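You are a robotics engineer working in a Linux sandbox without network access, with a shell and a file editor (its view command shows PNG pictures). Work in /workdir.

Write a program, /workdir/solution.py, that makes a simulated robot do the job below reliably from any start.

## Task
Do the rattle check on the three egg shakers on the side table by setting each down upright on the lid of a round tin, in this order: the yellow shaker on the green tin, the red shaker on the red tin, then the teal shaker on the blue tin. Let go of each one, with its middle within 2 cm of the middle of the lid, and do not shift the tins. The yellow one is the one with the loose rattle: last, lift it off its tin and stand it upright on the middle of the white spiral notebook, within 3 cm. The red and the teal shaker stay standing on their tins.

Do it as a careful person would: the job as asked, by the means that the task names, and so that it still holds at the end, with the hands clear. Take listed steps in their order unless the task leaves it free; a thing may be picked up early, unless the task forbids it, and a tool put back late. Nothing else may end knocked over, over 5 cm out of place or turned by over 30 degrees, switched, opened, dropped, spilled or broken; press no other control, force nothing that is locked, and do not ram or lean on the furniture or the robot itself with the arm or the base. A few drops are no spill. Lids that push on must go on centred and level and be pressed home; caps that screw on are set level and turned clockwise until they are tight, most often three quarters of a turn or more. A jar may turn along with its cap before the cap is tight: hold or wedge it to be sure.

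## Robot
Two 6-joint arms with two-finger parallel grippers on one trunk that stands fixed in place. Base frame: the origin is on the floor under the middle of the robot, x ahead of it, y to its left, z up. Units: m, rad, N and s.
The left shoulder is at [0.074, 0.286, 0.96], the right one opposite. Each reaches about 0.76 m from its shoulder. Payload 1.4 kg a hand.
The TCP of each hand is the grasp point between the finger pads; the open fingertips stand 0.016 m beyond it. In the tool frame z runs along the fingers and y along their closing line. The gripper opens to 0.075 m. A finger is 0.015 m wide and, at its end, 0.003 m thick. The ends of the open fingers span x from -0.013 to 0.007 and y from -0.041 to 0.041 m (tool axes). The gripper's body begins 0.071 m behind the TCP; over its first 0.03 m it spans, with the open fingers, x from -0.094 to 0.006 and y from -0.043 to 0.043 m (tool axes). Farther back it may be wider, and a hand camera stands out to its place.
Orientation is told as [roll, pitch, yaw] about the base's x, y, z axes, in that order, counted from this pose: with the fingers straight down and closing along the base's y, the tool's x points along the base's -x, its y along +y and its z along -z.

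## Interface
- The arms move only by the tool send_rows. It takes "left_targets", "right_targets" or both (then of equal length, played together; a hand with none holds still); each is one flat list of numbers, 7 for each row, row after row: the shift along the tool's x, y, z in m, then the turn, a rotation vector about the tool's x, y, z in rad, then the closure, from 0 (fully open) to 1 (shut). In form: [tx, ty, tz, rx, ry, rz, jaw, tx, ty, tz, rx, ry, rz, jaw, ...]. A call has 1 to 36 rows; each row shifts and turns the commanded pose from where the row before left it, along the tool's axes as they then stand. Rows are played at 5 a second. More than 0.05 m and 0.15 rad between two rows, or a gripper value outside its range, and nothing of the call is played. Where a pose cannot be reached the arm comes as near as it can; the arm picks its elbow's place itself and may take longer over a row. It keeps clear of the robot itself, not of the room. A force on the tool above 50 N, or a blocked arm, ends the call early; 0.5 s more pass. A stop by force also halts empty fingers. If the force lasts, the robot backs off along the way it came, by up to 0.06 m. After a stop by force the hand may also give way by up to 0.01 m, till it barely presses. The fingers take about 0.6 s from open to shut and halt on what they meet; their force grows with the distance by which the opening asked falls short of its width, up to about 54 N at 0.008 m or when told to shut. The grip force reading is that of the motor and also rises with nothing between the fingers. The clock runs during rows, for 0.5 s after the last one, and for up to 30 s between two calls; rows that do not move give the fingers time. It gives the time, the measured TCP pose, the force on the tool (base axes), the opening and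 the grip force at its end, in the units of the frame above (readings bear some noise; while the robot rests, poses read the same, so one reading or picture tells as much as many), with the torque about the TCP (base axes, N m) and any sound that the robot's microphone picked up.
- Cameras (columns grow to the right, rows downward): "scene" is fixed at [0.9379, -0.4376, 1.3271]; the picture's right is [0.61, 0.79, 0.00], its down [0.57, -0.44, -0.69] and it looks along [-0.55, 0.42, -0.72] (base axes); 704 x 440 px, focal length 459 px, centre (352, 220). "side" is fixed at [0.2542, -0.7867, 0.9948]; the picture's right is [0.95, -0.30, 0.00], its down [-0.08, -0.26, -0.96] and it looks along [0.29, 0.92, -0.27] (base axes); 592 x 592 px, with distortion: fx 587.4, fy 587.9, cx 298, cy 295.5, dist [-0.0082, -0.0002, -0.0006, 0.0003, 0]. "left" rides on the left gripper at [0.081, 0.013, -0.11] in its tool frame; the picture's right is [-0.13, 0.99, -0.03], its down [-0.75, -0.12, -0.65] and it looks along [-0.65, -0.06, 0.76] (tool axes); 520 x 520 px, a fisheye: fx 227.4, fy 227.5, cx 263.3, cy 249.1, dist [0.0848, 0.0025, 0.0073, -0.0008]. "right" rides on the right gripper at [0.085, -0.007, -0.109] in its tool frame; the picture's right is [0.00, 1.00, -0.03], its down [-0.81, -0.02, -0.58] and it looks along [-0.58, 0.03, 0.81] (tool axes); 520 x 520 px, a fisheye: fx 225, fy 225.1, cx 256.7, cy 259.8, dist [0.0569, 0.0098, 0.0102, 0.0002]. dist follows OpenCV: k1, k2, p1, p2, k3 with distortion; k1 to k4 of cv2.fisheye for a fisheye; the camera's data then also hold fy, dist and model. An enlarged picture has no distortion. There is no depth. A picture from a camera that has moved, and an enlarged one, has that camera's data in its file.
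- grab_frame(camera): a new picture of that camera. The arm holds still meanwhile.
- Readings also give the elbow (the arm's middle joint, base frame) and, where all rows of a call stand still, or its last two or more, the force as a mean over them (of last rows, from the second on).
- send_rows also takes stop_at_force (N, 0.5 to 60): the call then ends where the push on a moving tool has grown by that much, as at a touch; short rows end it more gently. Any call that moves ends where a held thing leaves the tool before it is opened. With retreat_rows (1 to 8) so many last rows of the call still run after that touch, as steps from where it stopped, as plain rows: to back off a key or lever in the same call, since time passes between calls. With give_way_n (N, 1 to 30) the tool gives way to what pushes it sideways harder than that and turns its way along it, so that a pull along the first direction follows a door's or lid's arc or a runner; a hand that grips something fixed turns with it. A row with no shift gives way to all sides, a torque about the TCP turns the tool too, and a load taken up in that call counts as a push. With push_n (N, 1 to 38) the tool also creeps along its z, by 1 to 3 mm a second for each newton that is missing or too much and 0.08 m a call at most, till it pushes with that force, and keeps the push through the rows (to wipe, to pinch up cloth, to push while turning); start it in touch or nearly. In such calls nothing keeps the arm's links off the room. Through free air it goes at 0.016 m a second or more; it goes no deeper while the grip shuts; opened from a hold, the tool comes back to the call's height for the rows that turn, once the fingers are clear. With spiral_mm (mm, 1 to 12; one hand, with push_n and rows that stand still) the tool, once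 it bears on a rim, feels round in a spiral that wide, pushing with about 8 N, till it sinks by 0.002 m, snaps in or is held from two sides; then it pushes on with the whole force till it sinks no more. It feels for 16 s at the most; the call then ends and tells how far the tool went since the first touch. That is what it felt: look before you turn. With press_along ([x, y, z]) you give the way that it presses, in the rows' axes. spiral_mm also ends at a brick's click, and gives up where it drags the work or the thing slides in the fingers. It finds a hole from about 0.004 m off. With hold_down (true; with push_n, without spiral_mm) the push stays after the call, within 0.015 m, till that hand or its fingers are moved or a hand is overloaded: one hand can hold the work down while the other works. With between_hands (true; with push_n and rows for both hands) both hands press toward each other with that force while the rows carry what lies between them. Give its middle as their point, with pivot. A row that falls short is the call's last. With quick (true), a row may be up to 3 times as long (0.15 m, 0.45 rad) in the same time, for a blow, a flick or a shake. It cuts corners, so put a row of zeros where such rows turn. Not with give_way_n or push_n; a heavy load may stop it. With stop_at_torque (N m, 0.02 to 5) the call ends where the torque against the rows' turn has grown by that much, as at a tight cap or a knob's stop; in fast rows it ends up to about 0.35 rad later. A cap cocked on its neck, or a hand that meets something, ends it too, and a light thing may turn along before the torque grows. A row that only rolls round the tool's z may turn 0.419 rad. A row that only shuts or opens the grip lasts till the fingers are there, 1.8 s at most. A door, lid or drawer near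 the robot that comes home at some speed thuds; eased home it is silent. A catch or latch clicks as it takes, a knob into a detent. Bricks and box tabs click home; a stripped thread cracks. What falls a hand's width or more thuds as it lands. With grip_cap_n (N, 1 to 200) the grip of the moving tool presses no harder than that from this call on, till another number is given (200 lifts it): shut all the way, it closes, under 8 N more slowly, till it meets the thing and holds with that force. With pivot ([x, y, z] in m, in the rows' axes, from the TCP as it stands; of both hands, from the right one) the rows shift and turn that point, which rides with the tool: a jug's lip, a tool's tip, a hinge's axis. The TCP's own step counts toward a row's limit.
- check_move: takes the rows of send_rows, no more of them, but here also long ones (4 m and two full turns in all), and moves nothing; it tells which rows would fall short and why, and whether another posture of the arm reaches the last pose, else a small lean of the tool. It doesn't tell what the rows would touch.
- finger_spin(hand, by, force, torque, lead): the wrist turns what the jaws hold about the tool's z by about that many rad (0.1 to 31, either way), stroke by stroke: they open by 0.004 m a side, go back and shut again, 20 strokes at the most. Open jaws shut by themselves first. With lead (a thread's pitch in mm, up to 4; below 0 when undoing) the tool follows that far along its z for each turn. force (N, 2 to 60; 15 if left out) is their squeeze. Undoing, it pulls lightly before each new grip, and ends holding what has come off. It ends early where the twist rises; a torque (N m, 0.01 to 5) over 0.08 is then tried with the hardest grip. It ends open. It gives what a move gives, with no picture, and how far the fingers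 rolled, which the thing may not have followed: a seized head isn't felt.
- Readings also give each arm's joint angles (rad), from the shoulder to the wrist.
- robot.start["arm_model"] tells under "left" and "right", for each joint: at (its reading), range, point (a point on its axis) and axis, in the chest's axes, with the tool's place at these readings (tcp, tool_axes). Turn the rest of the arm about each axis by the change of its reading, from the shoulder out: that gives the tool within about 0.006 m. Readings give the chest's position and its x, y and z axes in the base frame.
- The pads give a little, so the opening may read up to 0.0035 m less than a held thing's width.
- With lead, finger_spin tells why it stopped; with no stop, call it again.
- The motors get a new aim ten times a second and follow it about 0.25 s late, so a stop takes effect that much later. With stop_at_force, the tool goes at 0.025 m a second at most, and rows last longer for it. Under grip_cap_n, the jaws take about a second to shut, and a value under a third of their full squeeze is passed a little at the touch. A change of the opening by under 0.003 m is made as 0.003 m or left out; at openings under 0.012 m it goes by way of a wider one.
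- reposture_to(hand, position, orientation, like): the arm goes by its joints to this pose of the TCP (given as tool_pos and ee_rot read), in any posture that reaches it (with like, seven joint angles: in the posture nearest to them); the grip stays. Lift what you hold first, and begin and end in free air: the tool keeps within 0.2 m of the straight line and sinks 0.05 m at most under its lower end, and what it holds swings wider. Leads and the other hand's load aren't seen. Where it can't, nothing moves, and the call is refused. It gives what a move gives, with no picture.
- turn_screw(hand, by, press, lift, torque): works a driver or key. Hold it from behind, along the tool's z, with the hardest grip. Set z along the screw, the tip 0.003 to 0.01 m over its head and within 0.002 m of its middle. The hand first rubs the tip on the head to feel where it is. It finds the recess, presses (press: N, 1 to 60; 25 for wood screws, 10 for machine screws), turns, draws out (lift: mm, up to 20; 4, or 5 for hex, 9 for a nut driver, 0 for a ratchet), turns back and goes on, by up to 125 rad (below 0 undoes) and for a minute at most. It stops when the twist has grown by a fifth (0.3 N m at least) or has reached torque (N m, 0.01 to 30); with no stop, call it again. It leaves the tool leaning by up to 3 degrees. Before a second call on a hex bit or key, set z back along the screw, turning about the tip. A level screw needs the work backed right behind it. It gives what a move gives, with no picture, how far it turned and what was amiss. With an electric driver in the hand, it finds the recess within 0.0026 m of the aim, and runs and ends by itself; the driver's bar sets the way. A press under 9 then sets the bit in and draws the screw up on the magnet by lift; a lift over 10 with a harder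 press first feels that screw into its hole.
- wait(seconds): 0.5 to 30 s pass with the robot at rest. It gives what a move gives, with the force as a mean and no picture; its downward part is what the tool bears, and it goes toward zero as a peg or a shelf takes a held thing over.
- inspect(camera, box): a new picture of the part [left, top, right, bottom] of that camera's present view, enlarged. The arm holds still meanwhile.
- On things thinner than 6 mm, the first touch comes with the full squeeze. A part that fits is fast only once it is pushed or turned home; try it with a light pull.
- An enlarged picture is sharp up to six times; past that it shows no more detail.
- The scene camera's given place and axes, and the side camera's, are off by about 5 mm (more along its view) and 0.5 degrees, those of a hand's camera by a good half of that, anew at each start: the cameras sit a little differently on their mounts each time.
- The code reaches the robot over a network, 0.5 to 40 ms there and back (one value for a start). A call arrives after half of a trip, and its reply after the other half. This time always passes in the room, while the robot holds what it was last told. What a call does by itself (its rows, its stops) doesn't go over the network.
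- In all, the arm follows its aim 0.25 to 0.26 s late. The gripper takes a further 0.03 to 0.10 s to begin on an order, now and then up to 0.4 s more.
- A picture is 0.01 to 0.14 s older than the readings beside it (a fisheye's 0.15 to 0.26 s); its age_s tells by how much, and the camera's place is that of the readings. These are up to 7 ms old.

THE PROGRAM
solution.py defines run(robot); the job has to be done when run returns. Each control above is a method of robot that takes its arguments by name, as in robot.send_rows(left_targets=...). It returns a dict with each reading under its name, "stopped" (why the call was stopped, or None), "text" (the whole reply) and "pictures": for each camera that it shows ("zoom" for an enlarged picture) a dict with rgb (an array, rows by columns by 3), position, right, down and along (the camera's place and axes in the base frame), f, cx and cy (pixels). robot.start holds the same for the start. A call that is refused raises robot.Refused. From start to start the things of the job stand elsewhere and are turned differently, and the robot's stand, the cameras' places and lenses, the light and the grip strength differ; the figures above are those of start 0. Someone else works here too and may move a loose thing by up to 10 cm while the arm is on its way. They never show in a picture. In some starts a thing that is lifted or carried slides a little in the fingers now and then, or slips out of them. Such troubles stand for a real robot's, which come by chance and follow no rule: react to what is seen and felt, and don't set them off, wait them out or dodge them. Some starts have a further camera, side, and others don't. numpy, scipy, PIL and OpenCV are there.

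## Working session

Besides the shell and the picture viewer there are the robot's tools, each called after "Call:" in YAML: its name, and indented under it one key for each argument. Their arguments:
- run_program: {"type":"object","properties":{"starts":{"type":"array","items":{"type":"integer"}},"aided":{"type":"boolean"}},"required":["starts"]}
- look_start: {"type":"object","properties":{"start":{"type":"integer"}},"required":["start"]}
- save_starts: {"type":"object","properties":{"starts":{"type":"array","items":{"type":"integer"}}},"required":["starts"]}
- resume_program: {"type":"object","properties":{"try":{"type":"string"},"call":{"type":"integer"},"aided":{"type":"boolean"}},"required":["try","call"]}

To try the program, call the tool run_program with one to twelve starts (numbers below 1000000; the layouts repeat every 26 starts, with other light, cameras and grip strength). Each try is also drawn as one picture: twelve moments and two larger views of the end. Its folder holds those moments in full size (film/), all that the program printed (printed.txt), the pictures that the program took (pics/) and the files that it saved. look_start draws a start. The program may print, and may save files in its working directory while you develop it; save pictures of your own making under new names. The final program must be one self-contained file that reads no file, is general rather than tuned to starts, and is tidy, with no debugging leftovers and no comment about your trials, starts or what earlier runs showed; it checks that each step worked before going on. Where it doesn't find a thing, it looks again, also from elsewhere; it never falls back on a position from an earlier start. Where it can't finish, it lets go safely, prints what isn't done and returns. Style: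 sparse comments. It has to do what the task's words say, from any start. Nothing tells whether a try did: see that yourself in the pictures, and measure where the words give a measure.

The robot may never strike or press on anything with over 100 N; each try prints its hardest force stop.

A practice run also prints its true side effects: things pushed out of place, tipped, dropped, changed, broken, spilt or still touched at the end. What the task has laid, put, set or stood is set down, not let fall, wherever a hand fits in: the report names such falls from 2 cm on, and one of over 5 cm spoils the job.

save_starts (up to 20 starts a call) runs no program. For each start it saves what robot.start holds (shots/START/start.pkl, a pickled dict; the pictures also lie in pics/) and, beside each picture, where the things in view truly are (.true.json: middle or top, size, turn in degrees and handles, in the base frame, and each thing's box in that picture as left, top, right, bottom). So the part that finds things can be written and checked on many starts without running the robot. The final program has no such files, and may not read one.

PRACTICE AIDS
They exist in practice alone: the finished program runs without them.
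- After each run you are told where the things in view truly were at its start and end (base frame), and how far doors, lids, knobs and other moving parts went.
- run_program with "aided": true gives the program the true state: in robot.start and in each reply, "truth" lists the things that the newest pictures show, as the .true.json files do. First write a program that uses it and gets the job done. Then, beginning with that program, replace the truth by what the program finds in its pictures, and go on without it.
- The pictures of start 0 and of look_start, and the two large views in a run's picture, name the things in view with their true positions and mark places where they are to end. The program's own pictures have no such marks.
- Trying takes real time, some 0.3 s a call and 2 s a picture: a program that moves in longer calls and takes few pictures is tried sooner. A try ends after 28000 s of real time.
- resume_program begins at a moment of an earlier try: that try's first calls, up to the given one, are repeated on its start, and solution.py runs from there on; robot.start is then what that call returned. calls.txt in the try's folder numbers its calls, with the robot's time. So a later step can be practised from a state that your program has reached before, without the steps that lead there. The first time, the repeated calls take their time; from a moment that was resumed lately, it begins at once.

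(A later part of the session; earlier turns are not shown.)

```bash
cd /workdir && cat src/c_world.py src/d_hand.py
```

```text
def directions(tilts, headings):
    tilt, heading = np.radians(np.meshgrid(tilts, headings)).reshape(2, -1)
    return np.c_[np.sin(tilt) * np.cos(heading), np.sin(tilt) * np.sin(heading), np.cos(tilt)]


def egg_rise(axis):
    return egg_extent(-axis[2])


# The tilts, in degrees, at which a shaker comes to rest unless it leans on something, and how much each is favoured.
LYING = 99
RESTING = {0: 0.06, 43: 0.01, 78: 0.02, LYING: 0.04, 127: 0.01}
TILTS, HEADINGS = [0, *range(15, 150, 7)], range(0, 360, 3)
AXES = directions(TILTS, HEADINGS)
AXIS_FAVOUR = np.tile([RESTING.get(tilt, 0) for tilt in TILTS], len(HEADINGS))


class World:
    """Kalman filter over the table's height, the things' sizes and places, and each camera's and arm's error."""

    GATE = 30.0
    ARM_DOUBT = np.array([0.002] * 3 + [0.015, 0.02, 0.025, 0.025, 0.025, 0.025])
    ARM_PLAY = np.array([0.0005] * 3 + [0.0015, 0.0015, 0.0015, 0.002, 0.002, 0.002])
    ARM_DRIFT = np.array([0.004] * 3 + [0.007, 0.006, 0.008, 0.012, 0.012, 0.012])

    def __init__(self):
        doubts = {TABLE: [0.15], "scale": [0.015, 0.015]}
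        doubts.update({name: [0.2, 0.2, 0] for name in EGGS + TINS})
        doubts.update({name: [0.004, 0.004, 0.007, 0.006, 0.006, 0.006] for name in FIXED_CAMERAS})
        doubts.update({name: self.ARM_DOUBT for name in SIDES})
        ends = np.cumsum([len(doubt) for doubt in doubts.values()])
        self.part = {name: slice(end - len(doubts[name]), end) for name, end in zip(doubts, ends)}
        self.cov = np.diag(np.concatenate(list(doubts.values())) ** 2)
        self.cov[self.part["scale"], self.part["scale"]] += 0.07**2
        self.state = np.zeros(len(self.cov))
        self.state[:3] = 0.6, 0.985, 1
        self.rests_on = {name: TABLE for name in EGGS}
        self.axis = {name: UP for name in EGGS + TINS}
        self.axis_fits = {name: [] for name in EGGS}
        self.known, self.seen, self.held = set(), {}, None
        self.book_sightings, self.book_xy, self.book_turn = [], None, None
        self.wood = np.zeros((0, 2))
        self.last_tool = {}

    table = property(lambda self: self.state[0])
    egg_scale = property(lambda self: self.state[1])
    tin_scale = property(lambda self: self.state[2])
    book_size = property(lambda self: BOOK_SIZE * self.state[2])

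    def scale(self, name, state=None):
        return (self.state if state is None else state)[1 if name in EGGS else 2]

    def level(self, support, state=None):
        state = self.state if state is None else state
        return state[0] + state[2] * {TABLE: 0, BOOK: BOOK_SIZE[2]}.get(support, TIN_HEIGHT)

    def upright(self, name):
        return self.axis[name][2] > 0.99

    def place(self, name, state=None):
        """A shaker's middle, or the middle of a lid's or the notebook's top."""
        state = self.state if state is None else state
        if name == BOOK:
            return np.append(self.book_xy, self.level(BOOK, state))
        if name in TINS:
            return state[self.part[name]] + UP * self.level(name, state)
        height = self.level(self.rests_on[name], state) + state[1] * egg_rise(self.axis[name])
        return state[self.part[name]] + UP * height

    def correct(self, side, pose, jacobian, state):
        """Moves tool poses by an arm's error: a shift, and a turn of each joint."""
        error = state[self.part[side]]
        twist = error[3:] @ jacobian
        return pose[0] + error[:3] + twist[..., :3], turn(twist[..., 3:]) @ pose[1]

    def camera(self, view, state=None):
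        state = self.state if state is None else state
        if view.tool is None:
            error = state[self.part[view.source]]
            return view.position + view.axes @ error[:3], view.axes @ turn(error[3:])
        tcp, axes = self.correct(view.source, view.tool, view.jacobian, state)
        return tcp + axes @ view.mount[0], axes @ view.mount[1]

    def located(self, outline):
        eye, axes = self.camera(outline.view)
        return eye + axes @ outline.place * self.scale(outline.name)

    def book_gap(self, xy):
        local = (xy[..., :2] - self.book_xy) @ turn([0, 0, self.book_turn])[:2, :2]
        over = np.abs(local) - self.book_size[:2] / 2
        return np.linalg.norm(np.maximum(over, 0), axis=-1) + np.minimum(over.max(-1), 0)

    def support_at(self, xy):
        for tin in self.known & set(TINS):
            if distance(xy, self.place(tin)) < (TIN_RADIUS + 0.004) * self.tin_scale:
                return tin
        return BOOK if BOOK in self.known and self.book_gap(xy) < 0 else TABLE

    def support_for(self, outline):
        """What a shaker seen so rests on: the surface that agrees best with its apparent size."""
        eye, spot = self.camera(outline.view)[0], self.located(outline)
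        stretches = np.linspace(0.92, 1.08, 33)
        spots = eye + np.outer(stretches, spot - eye)
        supports = [self.support_at(s) for s in spots]
        off = spots[:, 2] - self.egg_scale * egg_rise(self.axis[outline.name]) - [self.level(s) for s in supports]
        return supports[np.argmin((off / 0.004) ** 2 + ((stretches - 1) / 0.025) ** 2)]

    def misfit(self, outlines, state):
        cameras = {view: self.camera(view, state) for view in {o.view for o in outlines}}
        errors = []
        for o in outlines:
            eye, axes = cameras[o.view]
            u, v, depth = o.frame @ ((self.place(o.name, state) - eye) @ axes) / self.scale(o.name, state)
            zoom = o.far / max(depth, 0.02)
            errors += [u * zoom, v * zoom, (zoom - 1) * o.radius]
        return np.array(errors)

    def weigh(self, outlines, freed):
        """The filter's update with the freed things' places forgotten, and how badly each outline fits the rest."""
        prior, cov = self.state.copy(), self.cov.copy()
        for name in freed:
            part = self.part[name]
            nearest = min((o for o in outlines if o.name == name), key=lambda o: o.far)
            prior[part] = self.located(nearest) * [1, 1, 0]
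            cov[part] = cov[:, part] = 0
            cov[part, part] = np.diag([0.2, 0.2, 0 if self.upright(name) else 0.01]) ** 2
        noise = block_diag(*[o.spread * (1 if o.clear or o.close_up else 4) for o in outlines])
        used = {TABLE, "scale"} | {o.name for o in outlines} | {o.view.source for o in outlines}
        state, steps = prior, 1e-6 * np.eye(len(prior))
        for _ in range(8):
            error = self.misfit(outlines, state)
            slope = np.zeros((len(error), len(state)))
            for i in np.r_[tuple(self.part[name] for name in used)]:
                slope[:, i] = (self.misfit(outlines, state + steps[i]) - error) / 1e-6
            weight = np.linalg.inv(slope @ cov @ slope.T + noise)
            pull = weight @ (error + slope @ (prior - state))
            state, before = prior - cov @ slope.T @ pull, state
            if np.abs(state - before).max() < 0.001:
                break
        blocks = [slice(i, i + 3) for i in range(0, len(error), 3)]
        badness = [pull[b] @ np.linalg.solve(weight[b, b], pull[b]) for b in blocks]
        cov = cov - cov @ slope.T @ weight @ slope @ cov
        return state, (cov + cov.T) / 2, badness

    def absorb(self, outlines):
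        """Takes in the outlines that agree. A clear one that disagrees means that its thing has been moved."""
        outlines, freed, rested = list(outlines), set(), dict(self.rests_on)

        def free(outline):
            freed.add(outline.name)
            if outline.name in EGGS:
                self.rests_on[outline.name] = self.support_for(outline)

        for outline in sorted(outlines, key=lambda o: -o.far):
            if outline.name not in self.known:
                free(outline)
        while outlines:
            state, cov, badness = self.weigh(outlines, freed & {o.name for o in outlines})
            worst = outlines[int(np.argmax(badness))]
            if max(badness) < self.GATE:
                self.state, self.cov = state, cov
                break
            note("   misfit", worst.view.source, worst.name, round(max(badness)), worst.clear, worst.name in freed)  #dbg
            if worst.clear and worst.name not in freed:
                free(worst)
            else:
                outlines.remove(worst)
        names = {o.name for o in outlines}
        self.rests_on.update({name: rested[name] for name in EGGS if name not in names})
        self.known |= names
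        self.seen.update({o.name: o for o in sorted(outlines, key=lambda o: o.merit)})

    def on_table(self, outline):
        spot, eye = self.located(outline), self.camera(outline.view)[0]
        slack = 0.03 + 0.1 * np.linalg.norm(spot - eye) + 2 * np.sqrt(self.cov[0, 0])
        near = not self.known or min(distance(spot, self.place(name)) for name in self.known) < 0.5
        return near and abs(spot[2] - self.table - 0.03) < slack

    def sight(self, view, name, axis):
        """The thing's outline: where it is expected, or else wherever a clear one shows."""
        eye, axes = self.camera(view)
        up, axis = UP @ axes, axis @ axes
        expected = None
        if name in self.known:
            seed = (self.place(name) - eye) @ axes / self.scale(name)
            if view.shows(seed) and np.linalg.norm(seed) > NEAREST:
                expected = Outline(view, name, seed, up, axis)
                if expected.clear or (expected.close_up and expected.likely):
                    return expected
        found = [Outline(view, name, seed, up, axis) for seed in blob_seeds(view, name)]
        found = [o for o in found if o.clear and self.on_table(o)]
        if found:
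            return max(found, key=lambda o: o.merit)
        return expected if expected and expected.likely else None

    def drift(self, view):
        tcp, axes = self.last_tool.get(view.source, view.tool)
        way = np.linalg.norm(view.tool[0] - tcp) + 0.2 * np.linalg.norm(rotvec(axes.T @ view.tool[1]))
        part = self.part[view.source]
        self.cov[part, part] += np.diag(self.ARM_PLAY**2 + way * self.ARM_DRIFT**2)
        self.last_tool[view.source] = view.tool

    def loosen(self, name, doubt):
        part = self.part[name]
        self.cov[part, part] += doubt**2 * np.eye(3)
        if self.upright(name):
            height = part.stop - 1
            self.state[height] = self.cov[height] = self.cov[:, height] = 0

    def observe(self, views, doubted=()):
        """Takes in new views. The axis is found anew for the shakers that are doubted or do not stand."""
        for view in views:
            if view.tool is not None:
                self.drift(view)
        names = [name for name in TINS + EGGS if name != self.held]
        before = {egg: (self.place(egg), len(self.axis_fits[egg])) for egg in EGGS}
        for name in names:
            if name in EGGS and (name in doubted or not self.upright(name)):
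                self.find_axis(views, name)
            self.loosen(name, 0.0004)
        self.seen = {}
        self.absorb(filter(None, (self.sight(view, name, self.axis[name]) for view in views for name in names)))
        for egg, (place, count) in before.items():
            self.axis_fits[egg] = self.axis_fits[egg][count if distance(place, self.place(egg)) > 0.01 else -8:]
        self.place_book()

    def find_axis(self, views, egg):
        fits, rough = self.axis_fits[egg], [self.axis[egg], *directions([90], range(0, 180, 45)), UP]
        for view in views:
            outline = next(filter(None, (self.sight(view, egg, axis) for axis in rough)), None)
            if outline:
                fits.append(outline.axis_fits(AXES @ self.camera(view)[1]))
                REC.setdefault("fits", []).append((len(REC["r"].calls), egg, view.source, fits[-1].astype(np.float16), self.place(egg)))  #dbg
        if fits:
            best = np.argmax(np.mean(fits, 0) + AXIS_FAVOUR)
            self.axis[egg], change = AXES[best], np.linalg.norm(AXES[best] - self.axis[egg])
            self.loosen(egg, 0.005 * change)
            note("   axis", egg, len(fits), "tilt", TILTS[best % len(TILTS)], "heading", HEADINGS[best // len(TILTS)], "fit %.2f flipped %.2f upright %.2f" % (np.mean(fits, 0)[best], np.mean(fits, 0)[AXES @ AXES[best] < -0.8].max(initial=0), np.mean(fits, 0)[0]))  #dbg

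    def put(self, egg, middle, axis, support):
        """Notes where a shaker was let go."""
        part = self.part[egg]
        self.held, self.rests_on[egg], self.axis[egg] = None, support, UP if axis[2] > 0.9 else axis
        self.state[part], self.axis_fits[egg] = middle * [1, 1, 0], []
        self.cov[part] = self.cov[:, part] = 0
        self.loosen(egg, 0.008)

    def observe_book(self, view):
        eye, axes = self.camera(view)
        others = self.known - {BOOK}
        if not others or eye[2] < self.table + 0.09:
            return
        if BOOK in self.known:
            middle, reach = self.place(BOOK), 0.15
        else:
            middle, reach = np.append(np.mean([self.place(n)[:2] for n in others], 0), self.level(BOOK)), 0.4
        score, xy, angle = fit_book(TopView(view, (eye, axes), middle, reach + 0.19, 0.002), self.book_size, reach)
        note("   book", view.source, round(score, 2), xy)  #dbg
        if score < 0.55:
            return
        ray = unit(np.append(xy, middle[2]) - eye)
        sighting = Sighting(((score - 0.5) * ray[2]) ** 2, view, ray @ axes, angle)
        if BOOK in self.known and distance(xy, self.book_xy) > 0.02:
            if score < 0.7 and sighting.trust < max(s.trust for s in self.book_sightings):
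                return
            self.book_sightings = []
        self.book_sightings.append(sighting)
        self.known.add(BOOK)
        self.seen[BOOK] = sighting
        self.place_book()

    def place_book(self):
        """Places the notebook by its sightings, with what is now known of the cameras and the table."""
        if self.book_sightings:
            rays = [(eye, axes @ s.ray) for s in self.book_sightings for eye, axes in [self.camera(s.view)]]
            spots = [eye + ray * (self.level(BOOK) - eye[2]) / ray[2] for eye, ray in rays]
            self.book_xy = np.average(spots, 0, [s.trust for s in self.book_sightings])[:2]
            self.book_turn = max(self.book_sightings, key=lambda s: s.trust).angle

    def observe_wood(self, view):
        """Adds the bare wood round the things to the map of the table's top."""
        places = np.array([self.place(name) for name in self.known - {BOOK}])
        top = TopView(view, self.camera(view), np.append(places.mean(0)[:2], self.table), 0.4, 0.005)
        near = distance(top.xy[:, :, None], places).min(2)
        wood = cv2.morphologyEx((top.wood() & (near < 0.16)).astype(np.uint8), cv2.MORPH_OPEN, np.ones((3, 3)))
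        labels = cv2.connectedComponents(wood, connectivity=4)[1]
        sizes = np.bincount(labels[near < 0.07], minlength=2)
        cells = top.xy[labels == 1 + np.argmax(sizes[1:])]
        self.wood = np.unique(np.rint(np.r_[self.wood, cells] * 200), axis=0) / 200


OPENING = 0.075
GRIP_FORCE = 18
SOFTNESS = np.array([1, 1, 1, 2, 2, 2])
FINGER_BALLS = np.array([[0.003, 0.038, 0.012, 0.004], [-0.009, 0.038, 0.012, 0.004], [0.002, 0.041, -0.008, 0.005],
                         [-0.02, 0.041, -0.008, 0.005], [-0.002, 0.048, -0.035, 0.008], [-0.035, 0.046, -0.035, 0.008],
                         [-0.004, 0.058, -0.062, 0.01], [-0.05, 0.052, -0.058, 0.012]])
BODY_BALLS = np.array([[-0.008, y, -0.082, 0.015] for y in (-0.03, 0, 0.03)]
                      + [[-0.091, y, -0.056, 0.005] for y in (-0.042, 0.042)]
                      + [[-0.078, y, -0.087, 0.018] for y in (-0.028, 0.028)] + [[-0.044, 0, -0.12, 0.032]])


def between(start, goal, shares):
    shares = np.asarray(shares)[:, None]
    return start[0] + shares * (goal[0] - start[0]), start[1] @ turn(shares * rotvec(start[1].T @ goal[1]))


class Hand:
    """One arm: its motion, its camera and its shape."""

    def __init__(self, robot, world, side):
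        self.robot, self.world, self.side = robot, world, side
        self.kinematics = Kinematics(robot.start, side)
        self.read = self.aim = tool_pose(robot.start, side)
        self.width, self.closure = robot.start[side + "_gripper_width"], 0.0
        picture = robot.start["pictures"].get(side) or self.picture()
        view, (tcp, axes) = View(picture), self.read
        self.given = axes.T @ (view.position - tcp), axes.T @ view.axes
        if self.width < OPENING - 0.002:
            self.grip(0.0)
            picture = self.picture()
        self.mount = seat_camera(View(picture), *self.given), self.given[1]
        self.first_view = self.view(picture)
        cube = self.given[0] - 0.014 * self.given[1][:, 2]
        corners = cube + 0.011 * (2 * np.mgrid[:2, :2, :2].reshape(3, -1).T - 1) @ self.given[1].T
        stick = np.linspace(cube, BODY_BALLS[-1, :3], 6)[1:4]
        self.shape = np.r_[FINGER_BALLS, FINGER_BALLS * [1, -1, 1, 1], BODY_BALLS, [np.append(cube, 0.013)],
                           np.c_[corners, [0.002] * 8], np.c_[stick, [0.008] * 3]]
        self.radii = np.r_[self.shape[:, 3], 0.035, 0.038, 0.045, 0.04, 0.04, 0.055, 0.045]

    def jacobian(self, tcp, axes):
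        return self.kinematics.solve(tcp.reshape(-1, 3), axes.reshape(-1, 3, 3))["jacobian"].reshape(*tcp.shape[:-1], 6, 6)

    @property
    def pose(self):
        return self.world.correct(self.side, self.read, self.jacobian(*self.read), self.world.state)

    def reading(self, pose):
        """What the arm reads when the tool truly is at pose."""
        return self.world.correct(self.side, pose, self.jacobian(*pose), -self.world.state)

    def picture(self):
        return self.robot.grab_frame(camera=self.side)["pictures"][self.side]

    def view(self, picture=None):
        view = View(picture or self.picture(), self.side)
        axes = view.axes @ self.given[1].T
        view.tool, view.mount = (view.position - axes @ self.given[0], axes), self.mount
        self.read, view.jacobian = view.tool, self.jacobian(*view.tool)
        return view

    def posture(self, tcp, axes):
        return self.kinematics.solve(*self.reading((tcp, axes)))

    def balls(self, tcp, axes):
        """Middles of the balls that cover the hand and the arm, for each pose."""
        arm = self.posture(tcp, axes)
        knuckle, elbow = arm["knuckle"], arm["elbow"]
        wrist = tcp + axes @ self.kinematics.wrist
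        links = [wrist, wrist + 0.068 * arm["outward"], knuckle, (2 * knuckle + elbow) / 3, (knuckle + 2 * elbow) / 3,
                 elbow, (elbow + self.kinematics.base) / 2]
        return np.concatenate([tcp[:, None] + self.shape[:, :3] @ axes.transpose(0, 2, 1), np.stack(links, 1)], 1)

    def balls_now(self):
        return self.balls(self.pose[0][None], self.pose[1][None])[0]

    def send(self, rows, **options):
        """Plays the rows; tells whether the arm came through."""
        for first in range(0, len(rows), 36):
            flat = [float(value) for row in rows[first:first + 36] for value in row]
            reply = self.robot.send_rows(**{self.side + "_targets": flat}, **options)
            self.read, self.width = tool_pose(reply, self.side), reply[self.side + "_gripper_width"]
            if reply["stopped"] or "as far as" in reply["text"]: note("   !! cut short", reply["stopped"], [l[-90:] for l in reply["text"].split("\n") if "row" in l], self.read[0] - self.aim[0])  #dbg
            if reply["stopped"]:
                self.aim = self.read
                return False
        return True

    def still(self, count):
        return [[0] * 6 + [self.closure]] * count

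    def follow(self, aims, speed):
        """Moves through poses that are given as the arm reads them, easing into and out of each leg."""
        rows = []
        for aim in aims:
            way, angle = np.linalg.norm(aim[0] - self.aim[0]), np.linalg.norm(rotvec(self.aim[1].T @ aim[1]))
            count = max(int(np.ceil(5 * max(way / speed, angle / 0.45))), 1)
            for tcp, axes in zip(*between(self.aim, aim, (1 - np.cos(np.linspace(0, np.pi, count + 1)[1:])) / 2)):
                rows.append([*(tcp - self.aim[0]) @ self.aim[1], *rotvec(self.aim[1].T @ axes), self.closure])
                self.aim = tcp, axes
        if self.send(rows + self.still(1)) and np.linalg.norm(self.read[0] - self.aim[0]) < 0.03:
            return True
        self.aim = self.read
        return False

    def travel(self, poses, speed):
        return self.follow([self.reading(pose) for pose in poses], speed)

    def nudge(self, shift, axes=None, speed=0.04):
        """Shifts the aim, and turns it by what the tool lacks of axes. This works off the joints' slack."""
        lack = np.zeros(3) if axes is None else 0.7 * rotvec(axes @ self.pose[1].T)
        tcp, axes = self.aim[0] + shift, turn(lack) @ self.aim[1]
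        arm = self.kinematics.solve(tcp[None], axes[None])
        out = unit((arm["knuckle"][0] - self.kinematics.base) * [1, 1, 0])
        return self.follow([(tcp + 1.2 * min(arm["spare_reach"][0] - 0.0005, 0) * out, axes)], speed)

    def sink(self, depth):
        """Lowers the aim the way the soft joints yield to a push from below, so that a touch drags nothing."""
        top, jacobian = self.read[0][2], self.jacobian(*self.read)
        twist = (SOFTNESS * jacobian[:, 2]) @ jacobian
        twist *= -depth / twist[2]
        self.follow([(self.aim[0] + twist[:3], turn(twist[3:]) @ self.aim[1])], 0.04)
        return top - self.read[0][2]

    def touch_down(self, gap):
        """Sinks by about gap, till what is held bears on something, and eases off. Tells whether it bears."""
        idle = 0
        while gap > -0.012 and idle < (2 if gap < 0.003 else 6):
            sunk = self.sink(0.005)
            note("   sink gap %.1f sunk %.1f" % (gap * 1000, sunk * 1000), self.read[0], ((self.read[0] - self.aim[0]) * 1000).round(1))  #dbg
            gap, idle = gap - sunk, idle + 1 if sunk < 0.001 else 0
        self.sink(-0.005 * idle)
        return idle > 0

    def grip(self, closure):
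        self.closure = closure
        self.send(self.still(4), grip_cap_n=GRIP_FORCE)
```

```bash
cd /workdir && cat src/e_plan.py
```

```text
Grip = namedtuple("Grip", "middle axis")
Goal = namedtuple("Goal", "support spot axis")
Stand = namedtuple("Stand", "cost index pose offset")
Move = namedtuple("Move", "hand grip pick place goal")
Stage = namedtuple("Stage", "cost first middle axis")
HOPELESS, DETOUR = 30.0, 8.0
APPROACH = 0.09
# Where on the pads a shaker's widest ring may sit, and at what cost: the fingertips give more reach and room.
PAD_SPOTS = np.array([[-0.003, 0, 0.002, 0], [0.0015, 0, 0.008, 1.3]])
# Where room or reach is short, a shaker may be set on the rim of its foot, and a little before its spot.
LEEWAY = sorted(((lean / 4.6) ** 2 + (short / 0.008) ** 2, np.radians(lean), short)
                for lean in range(-9, 10, 3) for short in (0, 0.004, 0.008, 0.011, 0.014))


def shortfall(value, wanted):
    return np.maximum(1 - value / wanted, 0)


class Planner:
    """Chooses the arm, the grip, the poses and the ways, clear of the things, the wall and the robot."""

    def __init__(self, world, hands):
        self.world, self.hands = world, hands
        self.visited = np.concatenate([np.c_[hand.balls_now()[:, :2], hand.radii] for hand in hands])
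        self.bounds = None
        self.ground = []

    def bound_room(self):
        """The wall lies outside the hull of the table's top, the things and the robot as it started."""
        world = self.world
        things = [np.append(world.place(name)[:2], 0.09 if name == BOOK else 0.04) for name in world.known]
        self.ground += [thing[:2] for thing in things]
        chest = [[x, y, 0.02] for x in (-0.04, 0.16) for y in (-0.43, 0.43)]
        discs = np.array([*self.visited, *things, *chest])
        rims = discs[:, None, :2] + discs[:, None, 2:] * ring_points([(1, 0)], UP, 12)[:, :2]
        self.bounds = ConvexHull(np.r_[rims.reshape(-1, 2), world.wood]).equations

    def gaps(self, balls, skip=()):
        """How far each point is from the table, the things on it and the robot's chest."""
        world, height = self.world, balls[..., 2]
        chest = np.abs(balls - [0.06, 0, 0]) - [0.11, 0.44, 0.865]
        gap = np.minimum(height - world.table, np.linalg.norm(np.maximum(chest, 0), axis=-1) - 0.01)
        for name in world.known - set(skip):
            place = world.place(name)
            aside, above, rounding = distance(balls, place), height - place[2], 0
            if name == BOOK:
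                aside, above = world.book_gap(balls) - 0.005, above - 0.003
            elif name in TINS:
                aside = aside - TIN_RADIUS * world.tin_scale
            elif world.upright(name):
                above, rounding = above - 0.007, EGG_RADIUS * world.egg_scale
            else:
                rounding = EGG_HEIGHT / 2 * world.egg_scale
            outside = np.hypot(np.maximum(aside, 0), np.maximum(above, 0))
            gap = np.minimum(gap, outside + np.minimum(np.maximum(aside, above), 0) - rounding)
        return gap

    def costs(self, hand, tcp, axes, skip=()):
        arm = hand.posture(tcp, axes)
        cost = np.full(len(tcp), np.inf)
        able = (arm["spare_reach"] > 0.0015) & (arm["spare_angle"] > 0.04)
        if able.any():
            balls = hand.balls(tcp[able], axes[able])
            gap = self.gaps(balls, skip) - hand.radii
            fingers, rest = gap[:, :2 * len(FINGER_BALLS)].min(1), gap[:, 2 * len(FINGER_BALLS):].min(1)
            beyond = ((balls[..., :2] @ self.bounds[:, :2].T + self.bounds[:, 2]).max(2) + hand.radii).max(1)
            sight = tcp[able, None] + np.outer(np.linspace(0.3, 0.8, 4), hand.mount[0]) @ axes[able].transpose(0, 2, 1)
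            cost[able] = (3 * np.minimum(shortfall(self.gaps(sight, skip).min(1), 0.015), 1) ** 2
                          + 8 * shortfall(rest, 0.035) ** 3 + 80 * shortfall(rest, 0.008) ** 2
                          + 3 * shortfall(fingers, 0.01) ** 2 + 30 * shortfall(fingers, 0.003) ** 2
                          + (np.maximum(beyond + 0.015, 0) / 0.016) ** 3
                          + 2 * shortfall(arm["spare_reach"][able], 0.016) ** 2
                          + 2 * shortfall(arm["spare_angle"][able], 0.25) ** 2
                          + 0.25 * arm["joints"][able, 5] ** 2 + 0.8 * (arm["joints"][able, 4] - np.pi / 2) ** 2)
        return cost

    def grips(self):
        """All the ways to hold a shaker, and what each costs."""
        ways = [(tilt, 0) for tilt in (*range(-48, 62, 2), *range(72, 310, 12))]
        ways += [(tilt, slant) for tilt in range(0, 360, 30) for slant in (-80, -55, -30, 30, 55, 80)]
        tilt, slant = np.radians(ways * len(PAD_SPOTS)).T
        axis = np.c_[-np.sin(tilt) * np.cos(slant), np.sin(slant), -np.cos(tilt) * np.cos(slant)]
        ring = np.repeat(PAD_SPOTS, len(ways), 0)
        middle = ring[:, :3] + 0.0035 * self.world.egg_scale * axis * [1, 0, 1]
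        return Grip(middle, axis), ring[:, 3] + np.minimum(2 * (tilt - 0.55) ** 2, 1) + 3 * (slant != 0)

    @staticmethod
    def turns_about(grips, axis):
        """The tool's attitudes, fingers down and about level, with a held shaker along axis; and each one's grip."""
        spins = turn(np.outer(np.radians(np.arange(0, 360, 5)), axis)) @ frame_about(axis, UP).T
        axes = spins @ frame_about(grips.axis, [0, 1, 0])[:, None]
        fit = (axes[..., 2, 2] < -0.4) & (np.abs(axes[..., 2, 1]) < 0.35)
        return axes[fit], np.nonzero(fit)[0]

    def picks(self, hand, grips, egg, stages):
        """For each grip: the least cost of holding the shaker so, the stage to take it from, and the pose."""
        least, picks = np.full(len(grips.axis), np.inf), {}
        for stage in stages:
            axes, index = self.turns_about(grips, stage.axis)
            tcp = stage.middle - turned(axes, grips.middle[index])
            cost = self.costs(hand, tcp, axes, [egg]) + 8 * axes[:, 2, 1] ** 2
            above = hand.posture(tcp + APPROACH * UP, axes)
            for i in np.flatnonzero((cost < HOPELESS) & (above["spare_reach"] > 0) & (above["spare_angle"] > 0.02)):
                if stage.cost + cost[i] < least[index[i]]:
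                    least[index[i]], picks[index[i]] = stage.cost + cost[i], (stage, (tcp[i], axes[i]))
        return least, picks

    def spot(self, goal):
        if goal.spot is None:
            return self.world.place(goal.support)
        return np.append(goal.spot, self.world.level(goal.support))

    def middle(self, goal):
        return self.spot(goal) + UP * self.world.egg_scale * egg_rise(goal.axis)

    def place(self, hand, grips, egg, goal, before):
        """The best grip and pose for leaving the shaker at goal, given each grip's cost so far; or None."""
        middle = self.middle(goal)
        out = unit((middle - hand.kinematics.base) * [1, 1, 0])
        level, index = self.turns_about(grips, goal.axis)
        best = Stand(before.min() + HOPELESS, None, None, None)
        for extra, lean, short in LEEWAY if goal.axis[2] > 0.9 else LEEWAY[:1]:
            worth = before[index] + extra < best.cost
            level, index = level[worth], index[worth]
            if not worth.any():
                break
            axes = level @ turn([0, lean, 0])
            swing = (turned(axes, grips.axis[index]) - goal.axis) * EGG_HEIGHT / 2
            tcp = middle + swing - short * out - turned(axes, grips.middle[index])
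            cost = before[index] + extra + self.costs(hand, tcp, axes, [egg]) + 8 * axes[:, 2, 1] ** 2
            i = np.argmin(cost)
            if cost[i] < best.cost:
                best = Stand(cost[i], index[i], (tcp[i], axes[i]), -short * out)
            if not extra:
                arm = hand.posture(tcp, axes)
                hopeful = (arm["spare_reach"] > -0.04) & (arm["spare_angle"] > -0.2)
                level, index = level[hopeful], index[hopeful]
        return best if best.pose else None

    def advance(self, egg, stages, goals):
        """The cheapest way to each goal that one more move from one of the stages can reach."""
        grips, grip_costs = self.grips()
        reached = {}
        for hand in self.hands:
            before, picks = self.picks(hand, grips, egg, stages)
            for number, goal in enumerate(goals):
                stand = self.place(hand, grips, egg, goal, before + grip_costs + DETOUR)
                if stand and (number not in reached or stand.cost < reached[number].cost):
                    stage, pick = picks[stand.index]
                    move = Move(hand, Grip(*(part[stand.index] for part in grips)), pick, stand.pose, goal)
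                    reached[number] = Stage(stand.cost, stage.first or move, self.middle(goal), goal.axis)
        return list(reached.values())

    def free_spots(self, egg):
        """Roomy places on the bare table among the things, the nearer ones first."""
        world, hull = self.world, ConvexHull(self.ground)
        low, high = hull.min_bound - 0.01, hull.max_bound
        spots = np.mgrid[low[0]:high[0]:0.01, low[1]:high[1]:0.01].reshape(2, -1).T
        spots = spots[(spots @ hull.equations[:, :2].T + hull.equations[:, 2]).max(1) < 0.01]
        room = np.min([world.book_gap(spots) + 0.01 if name == BOOK else distance(spots, world.place(name)) - 0.03
                       for name in world.known - {egg}], 0)
        far = np.min([distance(spots, hand.kinematics.base) for hand in self.hands], 0)
        chosen = []
        for i in np.argsort(far - 4 * np.minimum(room, 0.07)):
            if room[i] > 0.04 and all(distance(spots[i], spot) > 0.07 for spot in chosen):
                chosen.append(spots[i])
        return chosen[:3]

    def plan(self, egg, goal):
        """The next move toward goal, or None. It may end on a free spot, to turn, stand up or regrip the shaker."""
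        self.bound_room()
        spots, upright = self.free_spots(egg), self.world.upright(egg)
        standing = [Goal(TABLE, spot, UP) for spot in spots]
        lying = [Goal(TABLE, spot, axis) for spot in spots for axis in directions([LYING], range(0, 360, 30))]
        stages = [Stage(0.0, None, self.world.place(egg), self.world.axis[egg])]
        ends = self.advance(egg, stages, [goal]) if upright else []
        for turns in range(1 if upright else 3):
            if any(end.cost < DETOUR * (2 if upright else 3 + turns) for end in ends):
                break
            stages = self.advance(egg, stages, lying) if turns else stages
            ends += self.advance(egg, self.advance(egg, stages, standing), [goal])
        note("   plans", [round(end.cost - DETOUR, 1) for end in ends])  #dbg
        return min(ends, key=lambda end: end.cost).first if ends else None

    def hover(self, hand, pose, egg):
        """The least height over pose at which the hand has room to err and its camera looks down on the spot."""
        heights = np.array([0.018, 0.03, 0.045, 0.06, 0.075])
        tcp, axes = pose[0] + np.outer(heights, UP), np.tile(pose[1], (len(heights), 1, 1))
        gap = (self.gaps(hand.balls(tcp, axes), [egg]) - hand.radii).min(1)
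        good = (gap > 0.018) & (heights + (pose[1] @ hand.mount[0])[2] > 0.022)
        return heights[np.argmax(good)] if good.any() else heights[-1]

    def route(self, hand, goal, skip=(), grip=None):
        """Poses that lead up, across and down to goal. A held shaker is kept as low as is safe."""
        start = hand.pose
        aside = frame_about(UP, goal[0] - start[0])[0]
        (halfway,), (half_turned,) = between(start, goal, [0.5])
        out = halfway - hand.kinematics.base
        attitudes = [(0, half_turned), (1, attitude(np.arctan2(out[1], out[0]), 0.5))]
        best = np.inf, None
        for height in self.world.table + np.array([0.05, 0.062, 0.075, 0.09, 0.11, 0.135, 0.16, 0.2, 0.26]):
            for (cost, via), bow in product(attitudes, (0, 0.03, -0.03, 0.06, -0.06, 0.1, -0.1)):
                straight = not cost and not bow
                way = [(np.append(tcp[:2], max(tcp[2], height)), axes)
                       for tcp, axes in (start, (halfway + bow * aside, via), goal)] + [goal]
                cost += 8 * abs(bow) + (25 if grip else 3) * (height - self.world.table)
                if cost >= best[0]:
                    continue
                legs = [between(a, b, np.linspace(0, 1, 10)) for a, b in zip(way, way[1:3])]
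                tcp, axes = map(np.concatenate, zip(*legs))
                gap = (self.gaps(hand.balls(tcp, axes), skip) - hand.radii).min()
                if grip:
                    lower_half = tcp + axes @ grip.middle - 0.007 * UP
                    gap = min(gap, self.gaps(lower_half, skip).min() - EGG_RADIUS * self.world.egg_scale + 0.008)
                cost += np.minimum(self.costs(hand, tcp, axes, skip), 250).mean() + 25 * shortfall(gap, 0.026) ** 2
                if cost < best[0]:
                    best = cost, [way[0], way[2], goal] if straight else way
        note("   route", round(best[0], 1), best[1] and [(w[0] - [0, 0, self.world.table]).round(3) for w in best[1]])  #dbg
        return best[1] if best[0] < HOPELESS else None

    def parking(self, idle, worker, poses):
        """A pose in which the idle arm leaves room for the worker's poses, or None if it is best where it is."""
        legs = [between(a, b, np.linspace(0, 1, 4)) for a, b in zip([worker.pose] + poses, poses)]
        tcp, axes = map(np.concatenate, zip(*legs))
        swept = np.r_[worker.balls(tcp, axes), worker.balls(tcp[3:] + 0.12 * UP, axes[3:])]
        tree = cKDTree(swept.reshape(-1, 3))

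        def room(balls):
            return (tree.query(balls)[0] - idle.radii).min(-1) - 0.045

        if room(idle.balls_now()) > 0.05:
            return None
        heading, out, height = np.mgrid[-1.6:1.6:0.1, 0.24:0.37:0.04, 0:0.09:0.04].reshape(3, -1)
        tcp = idle.kinematics.base + np.c_[out * np.cos(heading), out * np.sin(heading), height - 0.04]
        axes = attitude(heading, 0.15)
        cost = self.costs(idle, tcp, axes) + 30 * shortfall(room(idle.balls(tcp, axes)), 0.1) ** 2
        best = np.argmin(cost + 4 * np.linalg.norm(tcp - idle.pose[0], axis=1))
        return tcp[best], axes[best]
```

```bash
cd /workdir && cat src/f_job.py tmp/dbg.py; cat tmp/ed.py tmp/chk.py
```

```text
STEPS = [("yellow shaker", "green tin"), ("red shaker", "red tin"), ("teal shaker", "blue tin"), ("yellow shaker", BOOK)]


class Setback(Exception):
    """A step went otherwise than planned."""


class Job:
    def __init__(self, robot):
        self.robot, self.world = robot, World()
        self.hands = [Hand(robot, self.world, side) for side in SIDES]
        pictures = robot.start["pictures"]
        self.fixed = [View(pictures[name], name) for name in FIXED_CAMERAS if name in pictures]
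        self.planner = Planner(self.world, self.hands)
        self.hand = self.grip = None
        self.open_steps = list(STEPS)

    def fixed_view(self, whole, names):
        """A new picture from a fixed camera, enlarged round the named things if there are any."""
        if names:
            eye, axes = self.world.camera(whole)
            around = np.concatenate([self.world.place(name) + ring_points([(0.12, 0)], UP, 8) for name in names])
            pixels = np.clip(whole.pixels((around - eye) @ axes), 0, whole.size)
            if np.ptp(pixels, axis=0).min() > 30:
                box = [int(value) for value in (*pixels.min(0), *pixels.max(0))]
                return View(self.robot.inspect(camera=whole.source, box=box)["pictures"]["zoom"], whole.source)
        return View(self.robot.grab_frame(camera=whole.source)["pictures"][whole.source], whole.source)

    def take_in(self, views, doubted=()):
        self.world.observe(views, doubted)
        for view in views:
            self.world.observe_book(view)
        report(self, "all")  #dbg

    def look_round(self, names, doubted=()):
        views = [self.fixed_view(whole, names) for whole in self.fixed]
        views += [hand.view() for hand in self.hands if self.hand in (hand, None)]
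        self.take_in(views, doubted)
        return views

    def look(self):
        view = self.hand.view()
        self.world.observe([view])
        if self.world.held:
            self.check_grip(view)
        report(self, "look")  #dbg

    def map_table(self, views):
        for view in views:
            if any(sight.view is view for sight in self.world.seen.values()) or (view is views[0] and self.world.seen):
                self.world.observe_wood(view)
        self.planner.bound_room()

    def survey(self):
        world, views = self.world, self.fixed + [hand.first_view for hand in self.hands]
        self.take_in(views)
        for attempt in range(8):
            self.map_table(views)
            missing = set(EGGS + TINS + [BOOK]) - world.known
            if not missing:
                return
            places = [world.place(name) for name in sorted(world.known)]
            if places:
                middle = np.mean(places, 0)
                self.peer_at(middle if attempt < 2 else (middle + 2 * places[attempt % len(places)]) / 3, attempt, 0.2)
            else:
                eye, axes = world.camera(self.fixed[0])
                self.peer_at(eye + axes[:, 2] * (world.table - eye[2]) / axes[2, 2], attempt, 0.3)
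            views = self.look_round([], missing if attempt else ())
        raise Setback("not found: " + ", ".join(sorted(missing)))

    def peer_at(self, spot, attempt, height):
        """Brings a hand's camera over spot, from another side at each attempt."""
        options = []
        for hand in self.hands:
            out = unit((spot - hand.kinematics.base) * [1, 1, 0])
            shift = (0, 0.08, -0.08)[attempt % 3] * np.cross(UP, out)
            back, tilt = np.mgrid[0:0.25:0.04, 0.1:0.8:0.15].reshape(2, -1)
            tcp = np.append(spot[:2], self.world.table + height) + shift - np.outer(back, out)
            axes = attitude(np.arctan2(out[1], out[0]), tilt)
            cost = self.planner.costs(hand, tcp, axes) + 10 * np.abs(back - 0.04) + (tilt - 0.4) ** 2
            cost += (hand is self.hand) * (2 if attempt % 3 == 2 else -1)
            best = np.argmin(cost)
            options.append((cost[best], hand, (tcp[best], axes[best])))
        cost, hand, pose = min(options, key=lambda option: option[0])
        if cost < HOPELESS:
            with suppress(Setback):
                self.use(hand, [pose])
                self.go(pose)

    def use(self, hand, poses):
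        idle = self.hands[1 - self.hands.index(hand)]
        parking = self.planner.parking(idle, hand, poses)
        if parking is not None:
            note("  park", idle.side, parking[0])  #dbg
            self.hand = idle
            self.go(parking)
        self.hand = hand

    def go(self, pose, speed=0.14):
        way = self.planner.route(self.hand, pose, [self.world.held], self.grip)
        if way is None or not self.hand.travel(way, speed):
            raise Setback("the arm did not get where it should")

    def nudge(self, shift, axes=None):
        if not self.hand.nudge(shift, axes):
            raise Setback("the hand was stopped")

    def find(self, egg):
        """Looks for a shaker till it is seen, and finds whether it stands or how it lies."""
        world = self.world
        for attempt in range(7):
            self.look_round(world.known if attempt % 2 == 0 else [], [egg])
            report(self, "found", egg)  #dbg
            if egg in world.seen:
                return
            self.peer_at(world.place(egg), attempt, 0.16)
        raise Setback(f"the {egg} is not to be seen")

    def take(self, egg, move):
        """Comes down over the shaker by sight, in short steps, and grips it."""
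        world, hand, axes = self.world, self.hand, move.pick[1]
        planned, bearable = world.place(egg), self.planner.costs(hand, move.pick[0][None], axes[None], [egg])[0] + 12
        self.go((move.pick[0] + APPROACH * UP, axes))
        fine_steps = 0
        for _ in range(24):
            self.look()
            axis = move.pick[1] @ move.grip.axis
            if egg not in world.seen or distance(world.place(egg), planned) > 0.02 or axis @ world.axis[egg] < 0.98:
                raise Setback(f"the {egg} is no longer as it was")
            axes = turn(np.cross(axis, world.axis[egg])) @ move.pick[1]
            goal = world.place(egg) - axes @ move.grip.middle
            if np.inf > self.planner.costs(hand, goal[None], axes[None], [egg])[0] > bearable:
                raise Setback(f"there is no room to take the {egg} so")
            lack = goal - hand.pose[0]
            height, aside = -lack[2], np.linalg.norm(lack[:2])
            note("   take lack", (lack @ axes * 1000).round(1), "deg", np.degrees(rotvec(axes @ hand.pose[1].T)).round(1))  #dbg
            if np.all(np.abs(lack @ axes) < np.array([0.003, 0.002, 0.0035]) * (1 + 0.1 * min(fine_steps, 6))):
                break
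            fine_steps += height < 0.005
            if aside > 0.009 and height > 0.005:
                lack[2] = min(0, 0.06 - height)
            elif height > 0.014:
                lack[2] = -min(0.03, height - 0.009)
            self.nudge(lack * (1 if height > 0.005 else 0.7), axes if height > 0.014 else None)
        else:
            raise Setback(f"the hand does not settle on the {egg}")
        tcp, axes = hand.pose
        self.grip = Grip((world.place(egg) - tcp) @ axes * [1, 0, 1], world.axis[egg] @ axes)
        world.held = egg
        hand.grip(1.0)
        self.look()

    def holds(self):
        return self.world.held and self.hand.width > 1.4 * EGG_RADIUS * self.world.egg_scale

    def check_grip(self, view):
        """Measures how the held shaker sits in the fingers."""
        egg, scale, (eye, axes) = self.world.held, self.world.egg_scale, self.hand.mount
        if not self.holds():
            raise Setback(f"the {egg} is not in the hand")
        outline = Outline(view, egg, (self.grip.middle - eye) @ axes / scale, self.grip.axis @ axes)
        middle = eye + axes @ outline.place * scale
        note("   held", round(outline.support, 2), round(outline.match, 2), (middle * 1000).round(1), self.hand.width)  #dbg
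        if outline.likely:
            self.grip = Grip(middle, self.grip.axis)

    def underside(self, goal):
        """The held shaker's lowest level, under the point over which its middle will come to rest."""
        tcp, axes = self.hand.pose
        middle, axis, scale = tcp + axes @ self.grip.middle, axes @ self.grip.axis, self.world.egg_scale
        foot = middle - axis * scale * EGG_HEIGHT / 2 * (goal.axis[2] > 0.9)
        return np.append(foot[:2], middle[2] - scale * egg_rise(axis))

    def carry(self, egg, goal):
        """Brings the held shaker over its place, following the place if that is moved."""
        for _ in range(5):
            spot, grips = self.planner.spot(goal), Grip(self.grip.middle[None], self.grip.axis[None])
            stand = self.planner.place(self.hand, grips, egg, goal, np.zeros(1))
            if stand is None:
                raise Setback(f"the {goal.support} is out of reach with this grip")
            self.go((stand.pose[0] + UP * self.planner.hover(self.hand, stand.pose, egg), stand.pose[1]), 0.09)
            self.look()
            if goal.spot is None and goal.support not in self.world.seen:
                self.look_round([goal.support, *TINS])
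            if distance(self.planner.spot(goal), spot) < 0.012:
                return stand
        raise Setback(f"the {goal.support} keeps moving")

    def lower(self, goal, stand):
        """Lowers the shaker by sight, then by feel. Tells whether it bears on the surface where it should."""
        hand, planned = self.hand, self.planner.spot(goal)
        for step in range(12):
            if distance(self.planner.spot(goal), planned) > 0.012:
                return False
            lack = self.planner.spot(goal) + stand.offset - self.underside(goal)
            gap, aside = -lack[2], np.linalg.norm(lack[:2])
            note("   lower lack", (lack * 1000).round(1), "deg", np.degrees(rotvec(stand.pose[1] @ hand.pose[1].T)).round(1))  #dbg
            if gap < 0.018 and aside < 0.004 + 0.0007 * step:
                break
            self.nudge(np.append(0.7 * lack[:2], max(0.012 - gap, -0.03)), stand.pose[1] if gap > 0.018 else None)
            self.look()
        else:
            raise Setback(f"the hand does not settle over the {goal.support}")
        self.nudge(np.append(0.7 * lack[:2], min(0.002 - gap, 0)))
        bears = hand.touch_down(self.underside(goal)[2] - self.planner.spot(goal)[2])
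        self.look()
        lack = self.planner.spot(goal) - self.underside(goal)
        note("   down", (lack * 1000).round(1), "offset", (stand.offset * 1000).round(1))  #dbg
        return bears and abs(lack[2]) < 0.006 and np.linalg.norm(lack[:2]) < 0.017

    def let_go(self, support):
        tcp, axes = self.hand.pose
        self.world.put(self.world.held, tcp + axes @ self.grip.middle, axes @ self.grip.axis, support)
        self.grip = None
        self.hand.grip(0.0)

    def withdraw(self, height=0.15):
        rise = self.world.table + height - self.hand.pose[0][2]
        if rise > 0.02:
            self.hand.follow([(self.hand.aim[0] + rise * UP, self.hand.aim[1])], 0.06)

    def set_down(self, egg, goal):
        if not any(self.lower(goal, self.carry(egg, goal)) for _ in range(3)):
            raise Setback(f"the {egg} does not come to rest on the {goal.support}")
        self.let_go(goal.support)
        self.look()
        self.withdraw()

    def transfer(self, egg, move):
        """Makes one move. Tells whether the shaker is surely upright where it was let go."""
        stood = self.world.upright(egg)
        self.use(move.hand, [move.pick, move.place])
        self.take(egg, move)
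        self.set_down(egg, move.goal)
        self.look()
        return stood and egg in self.world.seen and distance(self.world.place(egg), self.planner.spot(move.goal)) < 0.017

    def recover(self):
        """Leaves the hand empty, open and above the things."""
        egg = self.world.held
        if self.holds():
            axis = self.hand.pose[1] @ self.grip.axis
            axis = UP if axis[2] > 0.7 else directions(LYING, np.degrees(np.arctan2(axis[1], axis[0])))[0]
            origin = Goal(self.world.rests_on[egg], self.world.place(egg)[:2], self.world.axis[egg])
            for goal in [origin] + [Goal(TABLE, spot, axis) for spot in self.planner.free_spots(egg)]:
                with suppress(Setback):
                    if self.holds():
                        self.set_down(egg, goal)
        if self.holds():
            self.hand.touch_down(self.hand.pose[0][2] - self.world.table - EGG_RADIUS)
        if self.world.held:
            self.let_go(TABLE)
        if self.hand:
            self.withdraw()

    def stands(self, egg, support):
        world = self.world
        off = distance(world.place(egg), world.place(support))
        return world.upright(egg) and world.rests_on[egg] == support and off < (0.022 if support == BOOK else 0.017)

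    def accomplish(self, egg, support):
        trouble = f"the {egg} does not stay on the {support}"
        sure = self.world.upright(egg) and not self.stands(egg, support)
        for _ in range(14):
            if not sure:
                self.find(egg)
            if self.stands(egg, support):
                return
            move = self.planner.plan(egg, Goal(support, None, UP))
            if move is None:
                raise Setback(f"there is no safe way to bring the {egg} to the {support}")
            note("PLAN", egg, move.goal.support, move.goal.spot, move.goal.axis.round(1), move.hand.side, "tilt %.0f" % (np.degrees(np.arccos(-move.pick[1][2, 2]))), "place tilt %.0f" % np.degrees(np.arccos(-move.place[1][2, 2])), (move.grip.middle * 1000).round(1))  #dbg
            try:
                sure = self.transfer(egg, move)
            except Setback as setback:
                sure, trouble = False, str(setback)
                note("SETBACK", setback)  #dbg
                self.recover()
        raise Setback(trouble)

    def work(self):
        self.survey()
        for _ in range(3):
            while self.open_steps:
                self.accomplish(*self.open_steps[0])
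                note("DONE", self.open_steps[0])  #dbg
                del self.open_steps[0]
            self.withdraw(0.22)
            self.look_round(self.world.known)
            doubtful = [step for step in STEPS[1:] if step[0] not in self.world.seen or not self.stands(*step)]
            for egg, _ in doubtful:
                self.find(egg)
            self.open_steps = [step for step in doubtful if not self.stands(*step)]
            if not self.open_steps:
                return
        raise Setback("the shakers do not stay in their places")


def run(robot):
    robot = Recorder(robot)  #dbg
    job = Job(robot)
    try:
        job.work()
    except (Setback, robot.Refused) as trouble:
        with suppress(robot.Refused):
            job.recover()
        print("Stopped:", trouble)
        for egg, support in job.open_steps:
            print(f"Not done: the {egg} on the {support}")
    finally:  #dbg
        robot.close()  #dbg

import pickle,time
np.set_printoptions(precision=4,suppress=True,linewidth=250)
NOTES=[];REC={}
def note(*a): NOTES.append(' '.join(map(str,a)))
class Recorder:
    def __init__(s,robot):
        s.robot=robot;s.start=dict(robot.start);s.Refused=robot.Refused;s.calls=[];REC['r']=s;s.truth=robot.start.get('truth');s.time=0;s.t0=time.process_time()
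        if NOSIDE and int(abs(s.start['pictures']['scene']['position'][0])*1e4+.5)%2: s.start['pictures']={k:v for k,v in s.start['pictures'].items() if k!='side'};note('no side camera')
    def __getattr__(s,name):
        def call(**kw):
            r=s.tamper(name,kw) or getattr(s.robot,name)(**kw);s.calls.append((name,kw,r));s.time=r.get('time',s.time)
            if r.get('pictures'): s.truth=r.get('truth')
            for k in r:
                if 'sound' in k or 'heard' in k: note('   !! sound',k,r[k])
            return r
        return call
    def tamper(s,name,kw):
        key=[k for k in kw if k.endswith('_targets')]
        if not DROP or not key or len(kw)>1: return
        rows=np.reshape(kw[key[0]],(-1,7))
        if rows[0,6]<1 or np.linalg.norm(rows[:,:3],axis=1).sum()<0.09: return
        rng=REC.setdefault('rng',np.random.default_rng(DROP+int(abs(s.start['pictures']['scene']['position'][1])*1e4)))
        REC.setdefault('due',rng.integers(4));REC['due']-=1
        if REC['due']!=-1: return
        n=rng.integers(3,len(rows)-1);rows=rows[:n+1].copy();rows[-1,6]=0.15
        s.robot.send_rows(**{key[0]:[float(x) for x in rows.ravel()]})
        r=dict(s.robot.send_rows(**{key[0]:[0,0,0,0,0,0,1]*4}));r['stopped']='test drop';return r
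    def close(s):
        note('END time',s.time,'calls',len(s.calls),'cpu %.0f'%(time.process_time()-s.t0))
        open('notes.txt','w').write('\n'.join(NOTES)+'\n');pickle.dump((s.start,s.calls),open('rec.pkl','wb'))
def report(job,tag,egg=None):
    w=job.world;r=REC['r'];o=f'  [{len(r.calls)} t{r.time}] {tag} '+','.join(n[0]+n.split()[-1][0]+('' if n==BOOK or w.seen[n].clear else '?') for n in w.seen)
    h=job.hand
    if h: o+=f' z{(h.pose[0][2]-w.table)*1000:.0f} off {((h.pose[0]-h.read[0])*1000).round(0)}'
    T=[t for t in r.truth or [] if 'size' in t]
    tins=[t for t in T if t['name'].endswith(' tin')];eggs=[t for t in T if t['name']=='egg shaker']
    if tins: o+=f" dh{(w.table-tins[0]['foot_top_z'][0])*1000:.1f} sc {w.egg_scale:.3f} {w.tin_scale:.3f}"
    if eggs and h:
        t=min(eggs,key=lambda t:np.linalg.norm(t['centre']-(w.place(egg) if egg else h.pose[0])));o+=f" | egg {t['centre']} tilt {t['tilt']}"
        if egg: o+=f" est tilt {np.degrees(np.arccos(w.axis[egg][2])):.0f} on {w.rests_on[egg]} err {((w.place(egg)-t['centre'])*1000).round(1)}"
        if tins: o+=f" up {(t['centre'][2]-t['size'][2]/2-tins[0]['foot_top_z'][0])*1000:.1f}"
        if w.held: o+=f" est-true {((h.pose[0]+h.pose[1]@job.grip.middle-t['centre'])*1000).round(1)} esttilt {np.degrees(np.arccos(min(1,(h.pose[1]@job.grip.axis)[2]))):.0f}"
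    note(o)
NOSIDE=True
DROP=0
import re
def sub(f,a,b,n=1):
    s=open(f).read();assert s.count(a)>=1,(f,a);assert n!=1 or s.count(a)==1,(f,a,s.count(a));open(f,'w').write(s.replace(a,b))
def cut(f,a,b,new):
    s=open(f).read();i=s.index(a);j=s.index(b,i);open(f,'w').write(s[:i]+new+s[j:])
A,B,C,D,E,F=['/workdir/src/'+n for n in 'a_kin.py b_vision.py c_world.py d_hand.py e_plan.py f_job.py'.split()]
"""Summary of aided runs from the recorded truth."""
import sys,glob,re,pickle,numpy as np,collections
for d in sorted(sum([glob.glob('/workdir/runs/'+a+'*') for a in sys.argv[1:]],[]),key=lambda d:(d[:17],int(d.split('start')[1]))):
    t=open(d+'/notes.txt').read()
    held=[l for l in t.split('\n') if 'est-true' in l]
    tilt=[int(re.search(r' tilt (\d+)',l)[1]) for l in held]
    sb=collections.Counter(l[:70] for l in t.split('\n') if 'SETBACK' in l or '!!' in l)
    print(d[14:],re.search(r'END.*',t)[0][4:],'done',t.count('DONE'),'maxtilt',max(tilt or [0]),dict(sb))
```

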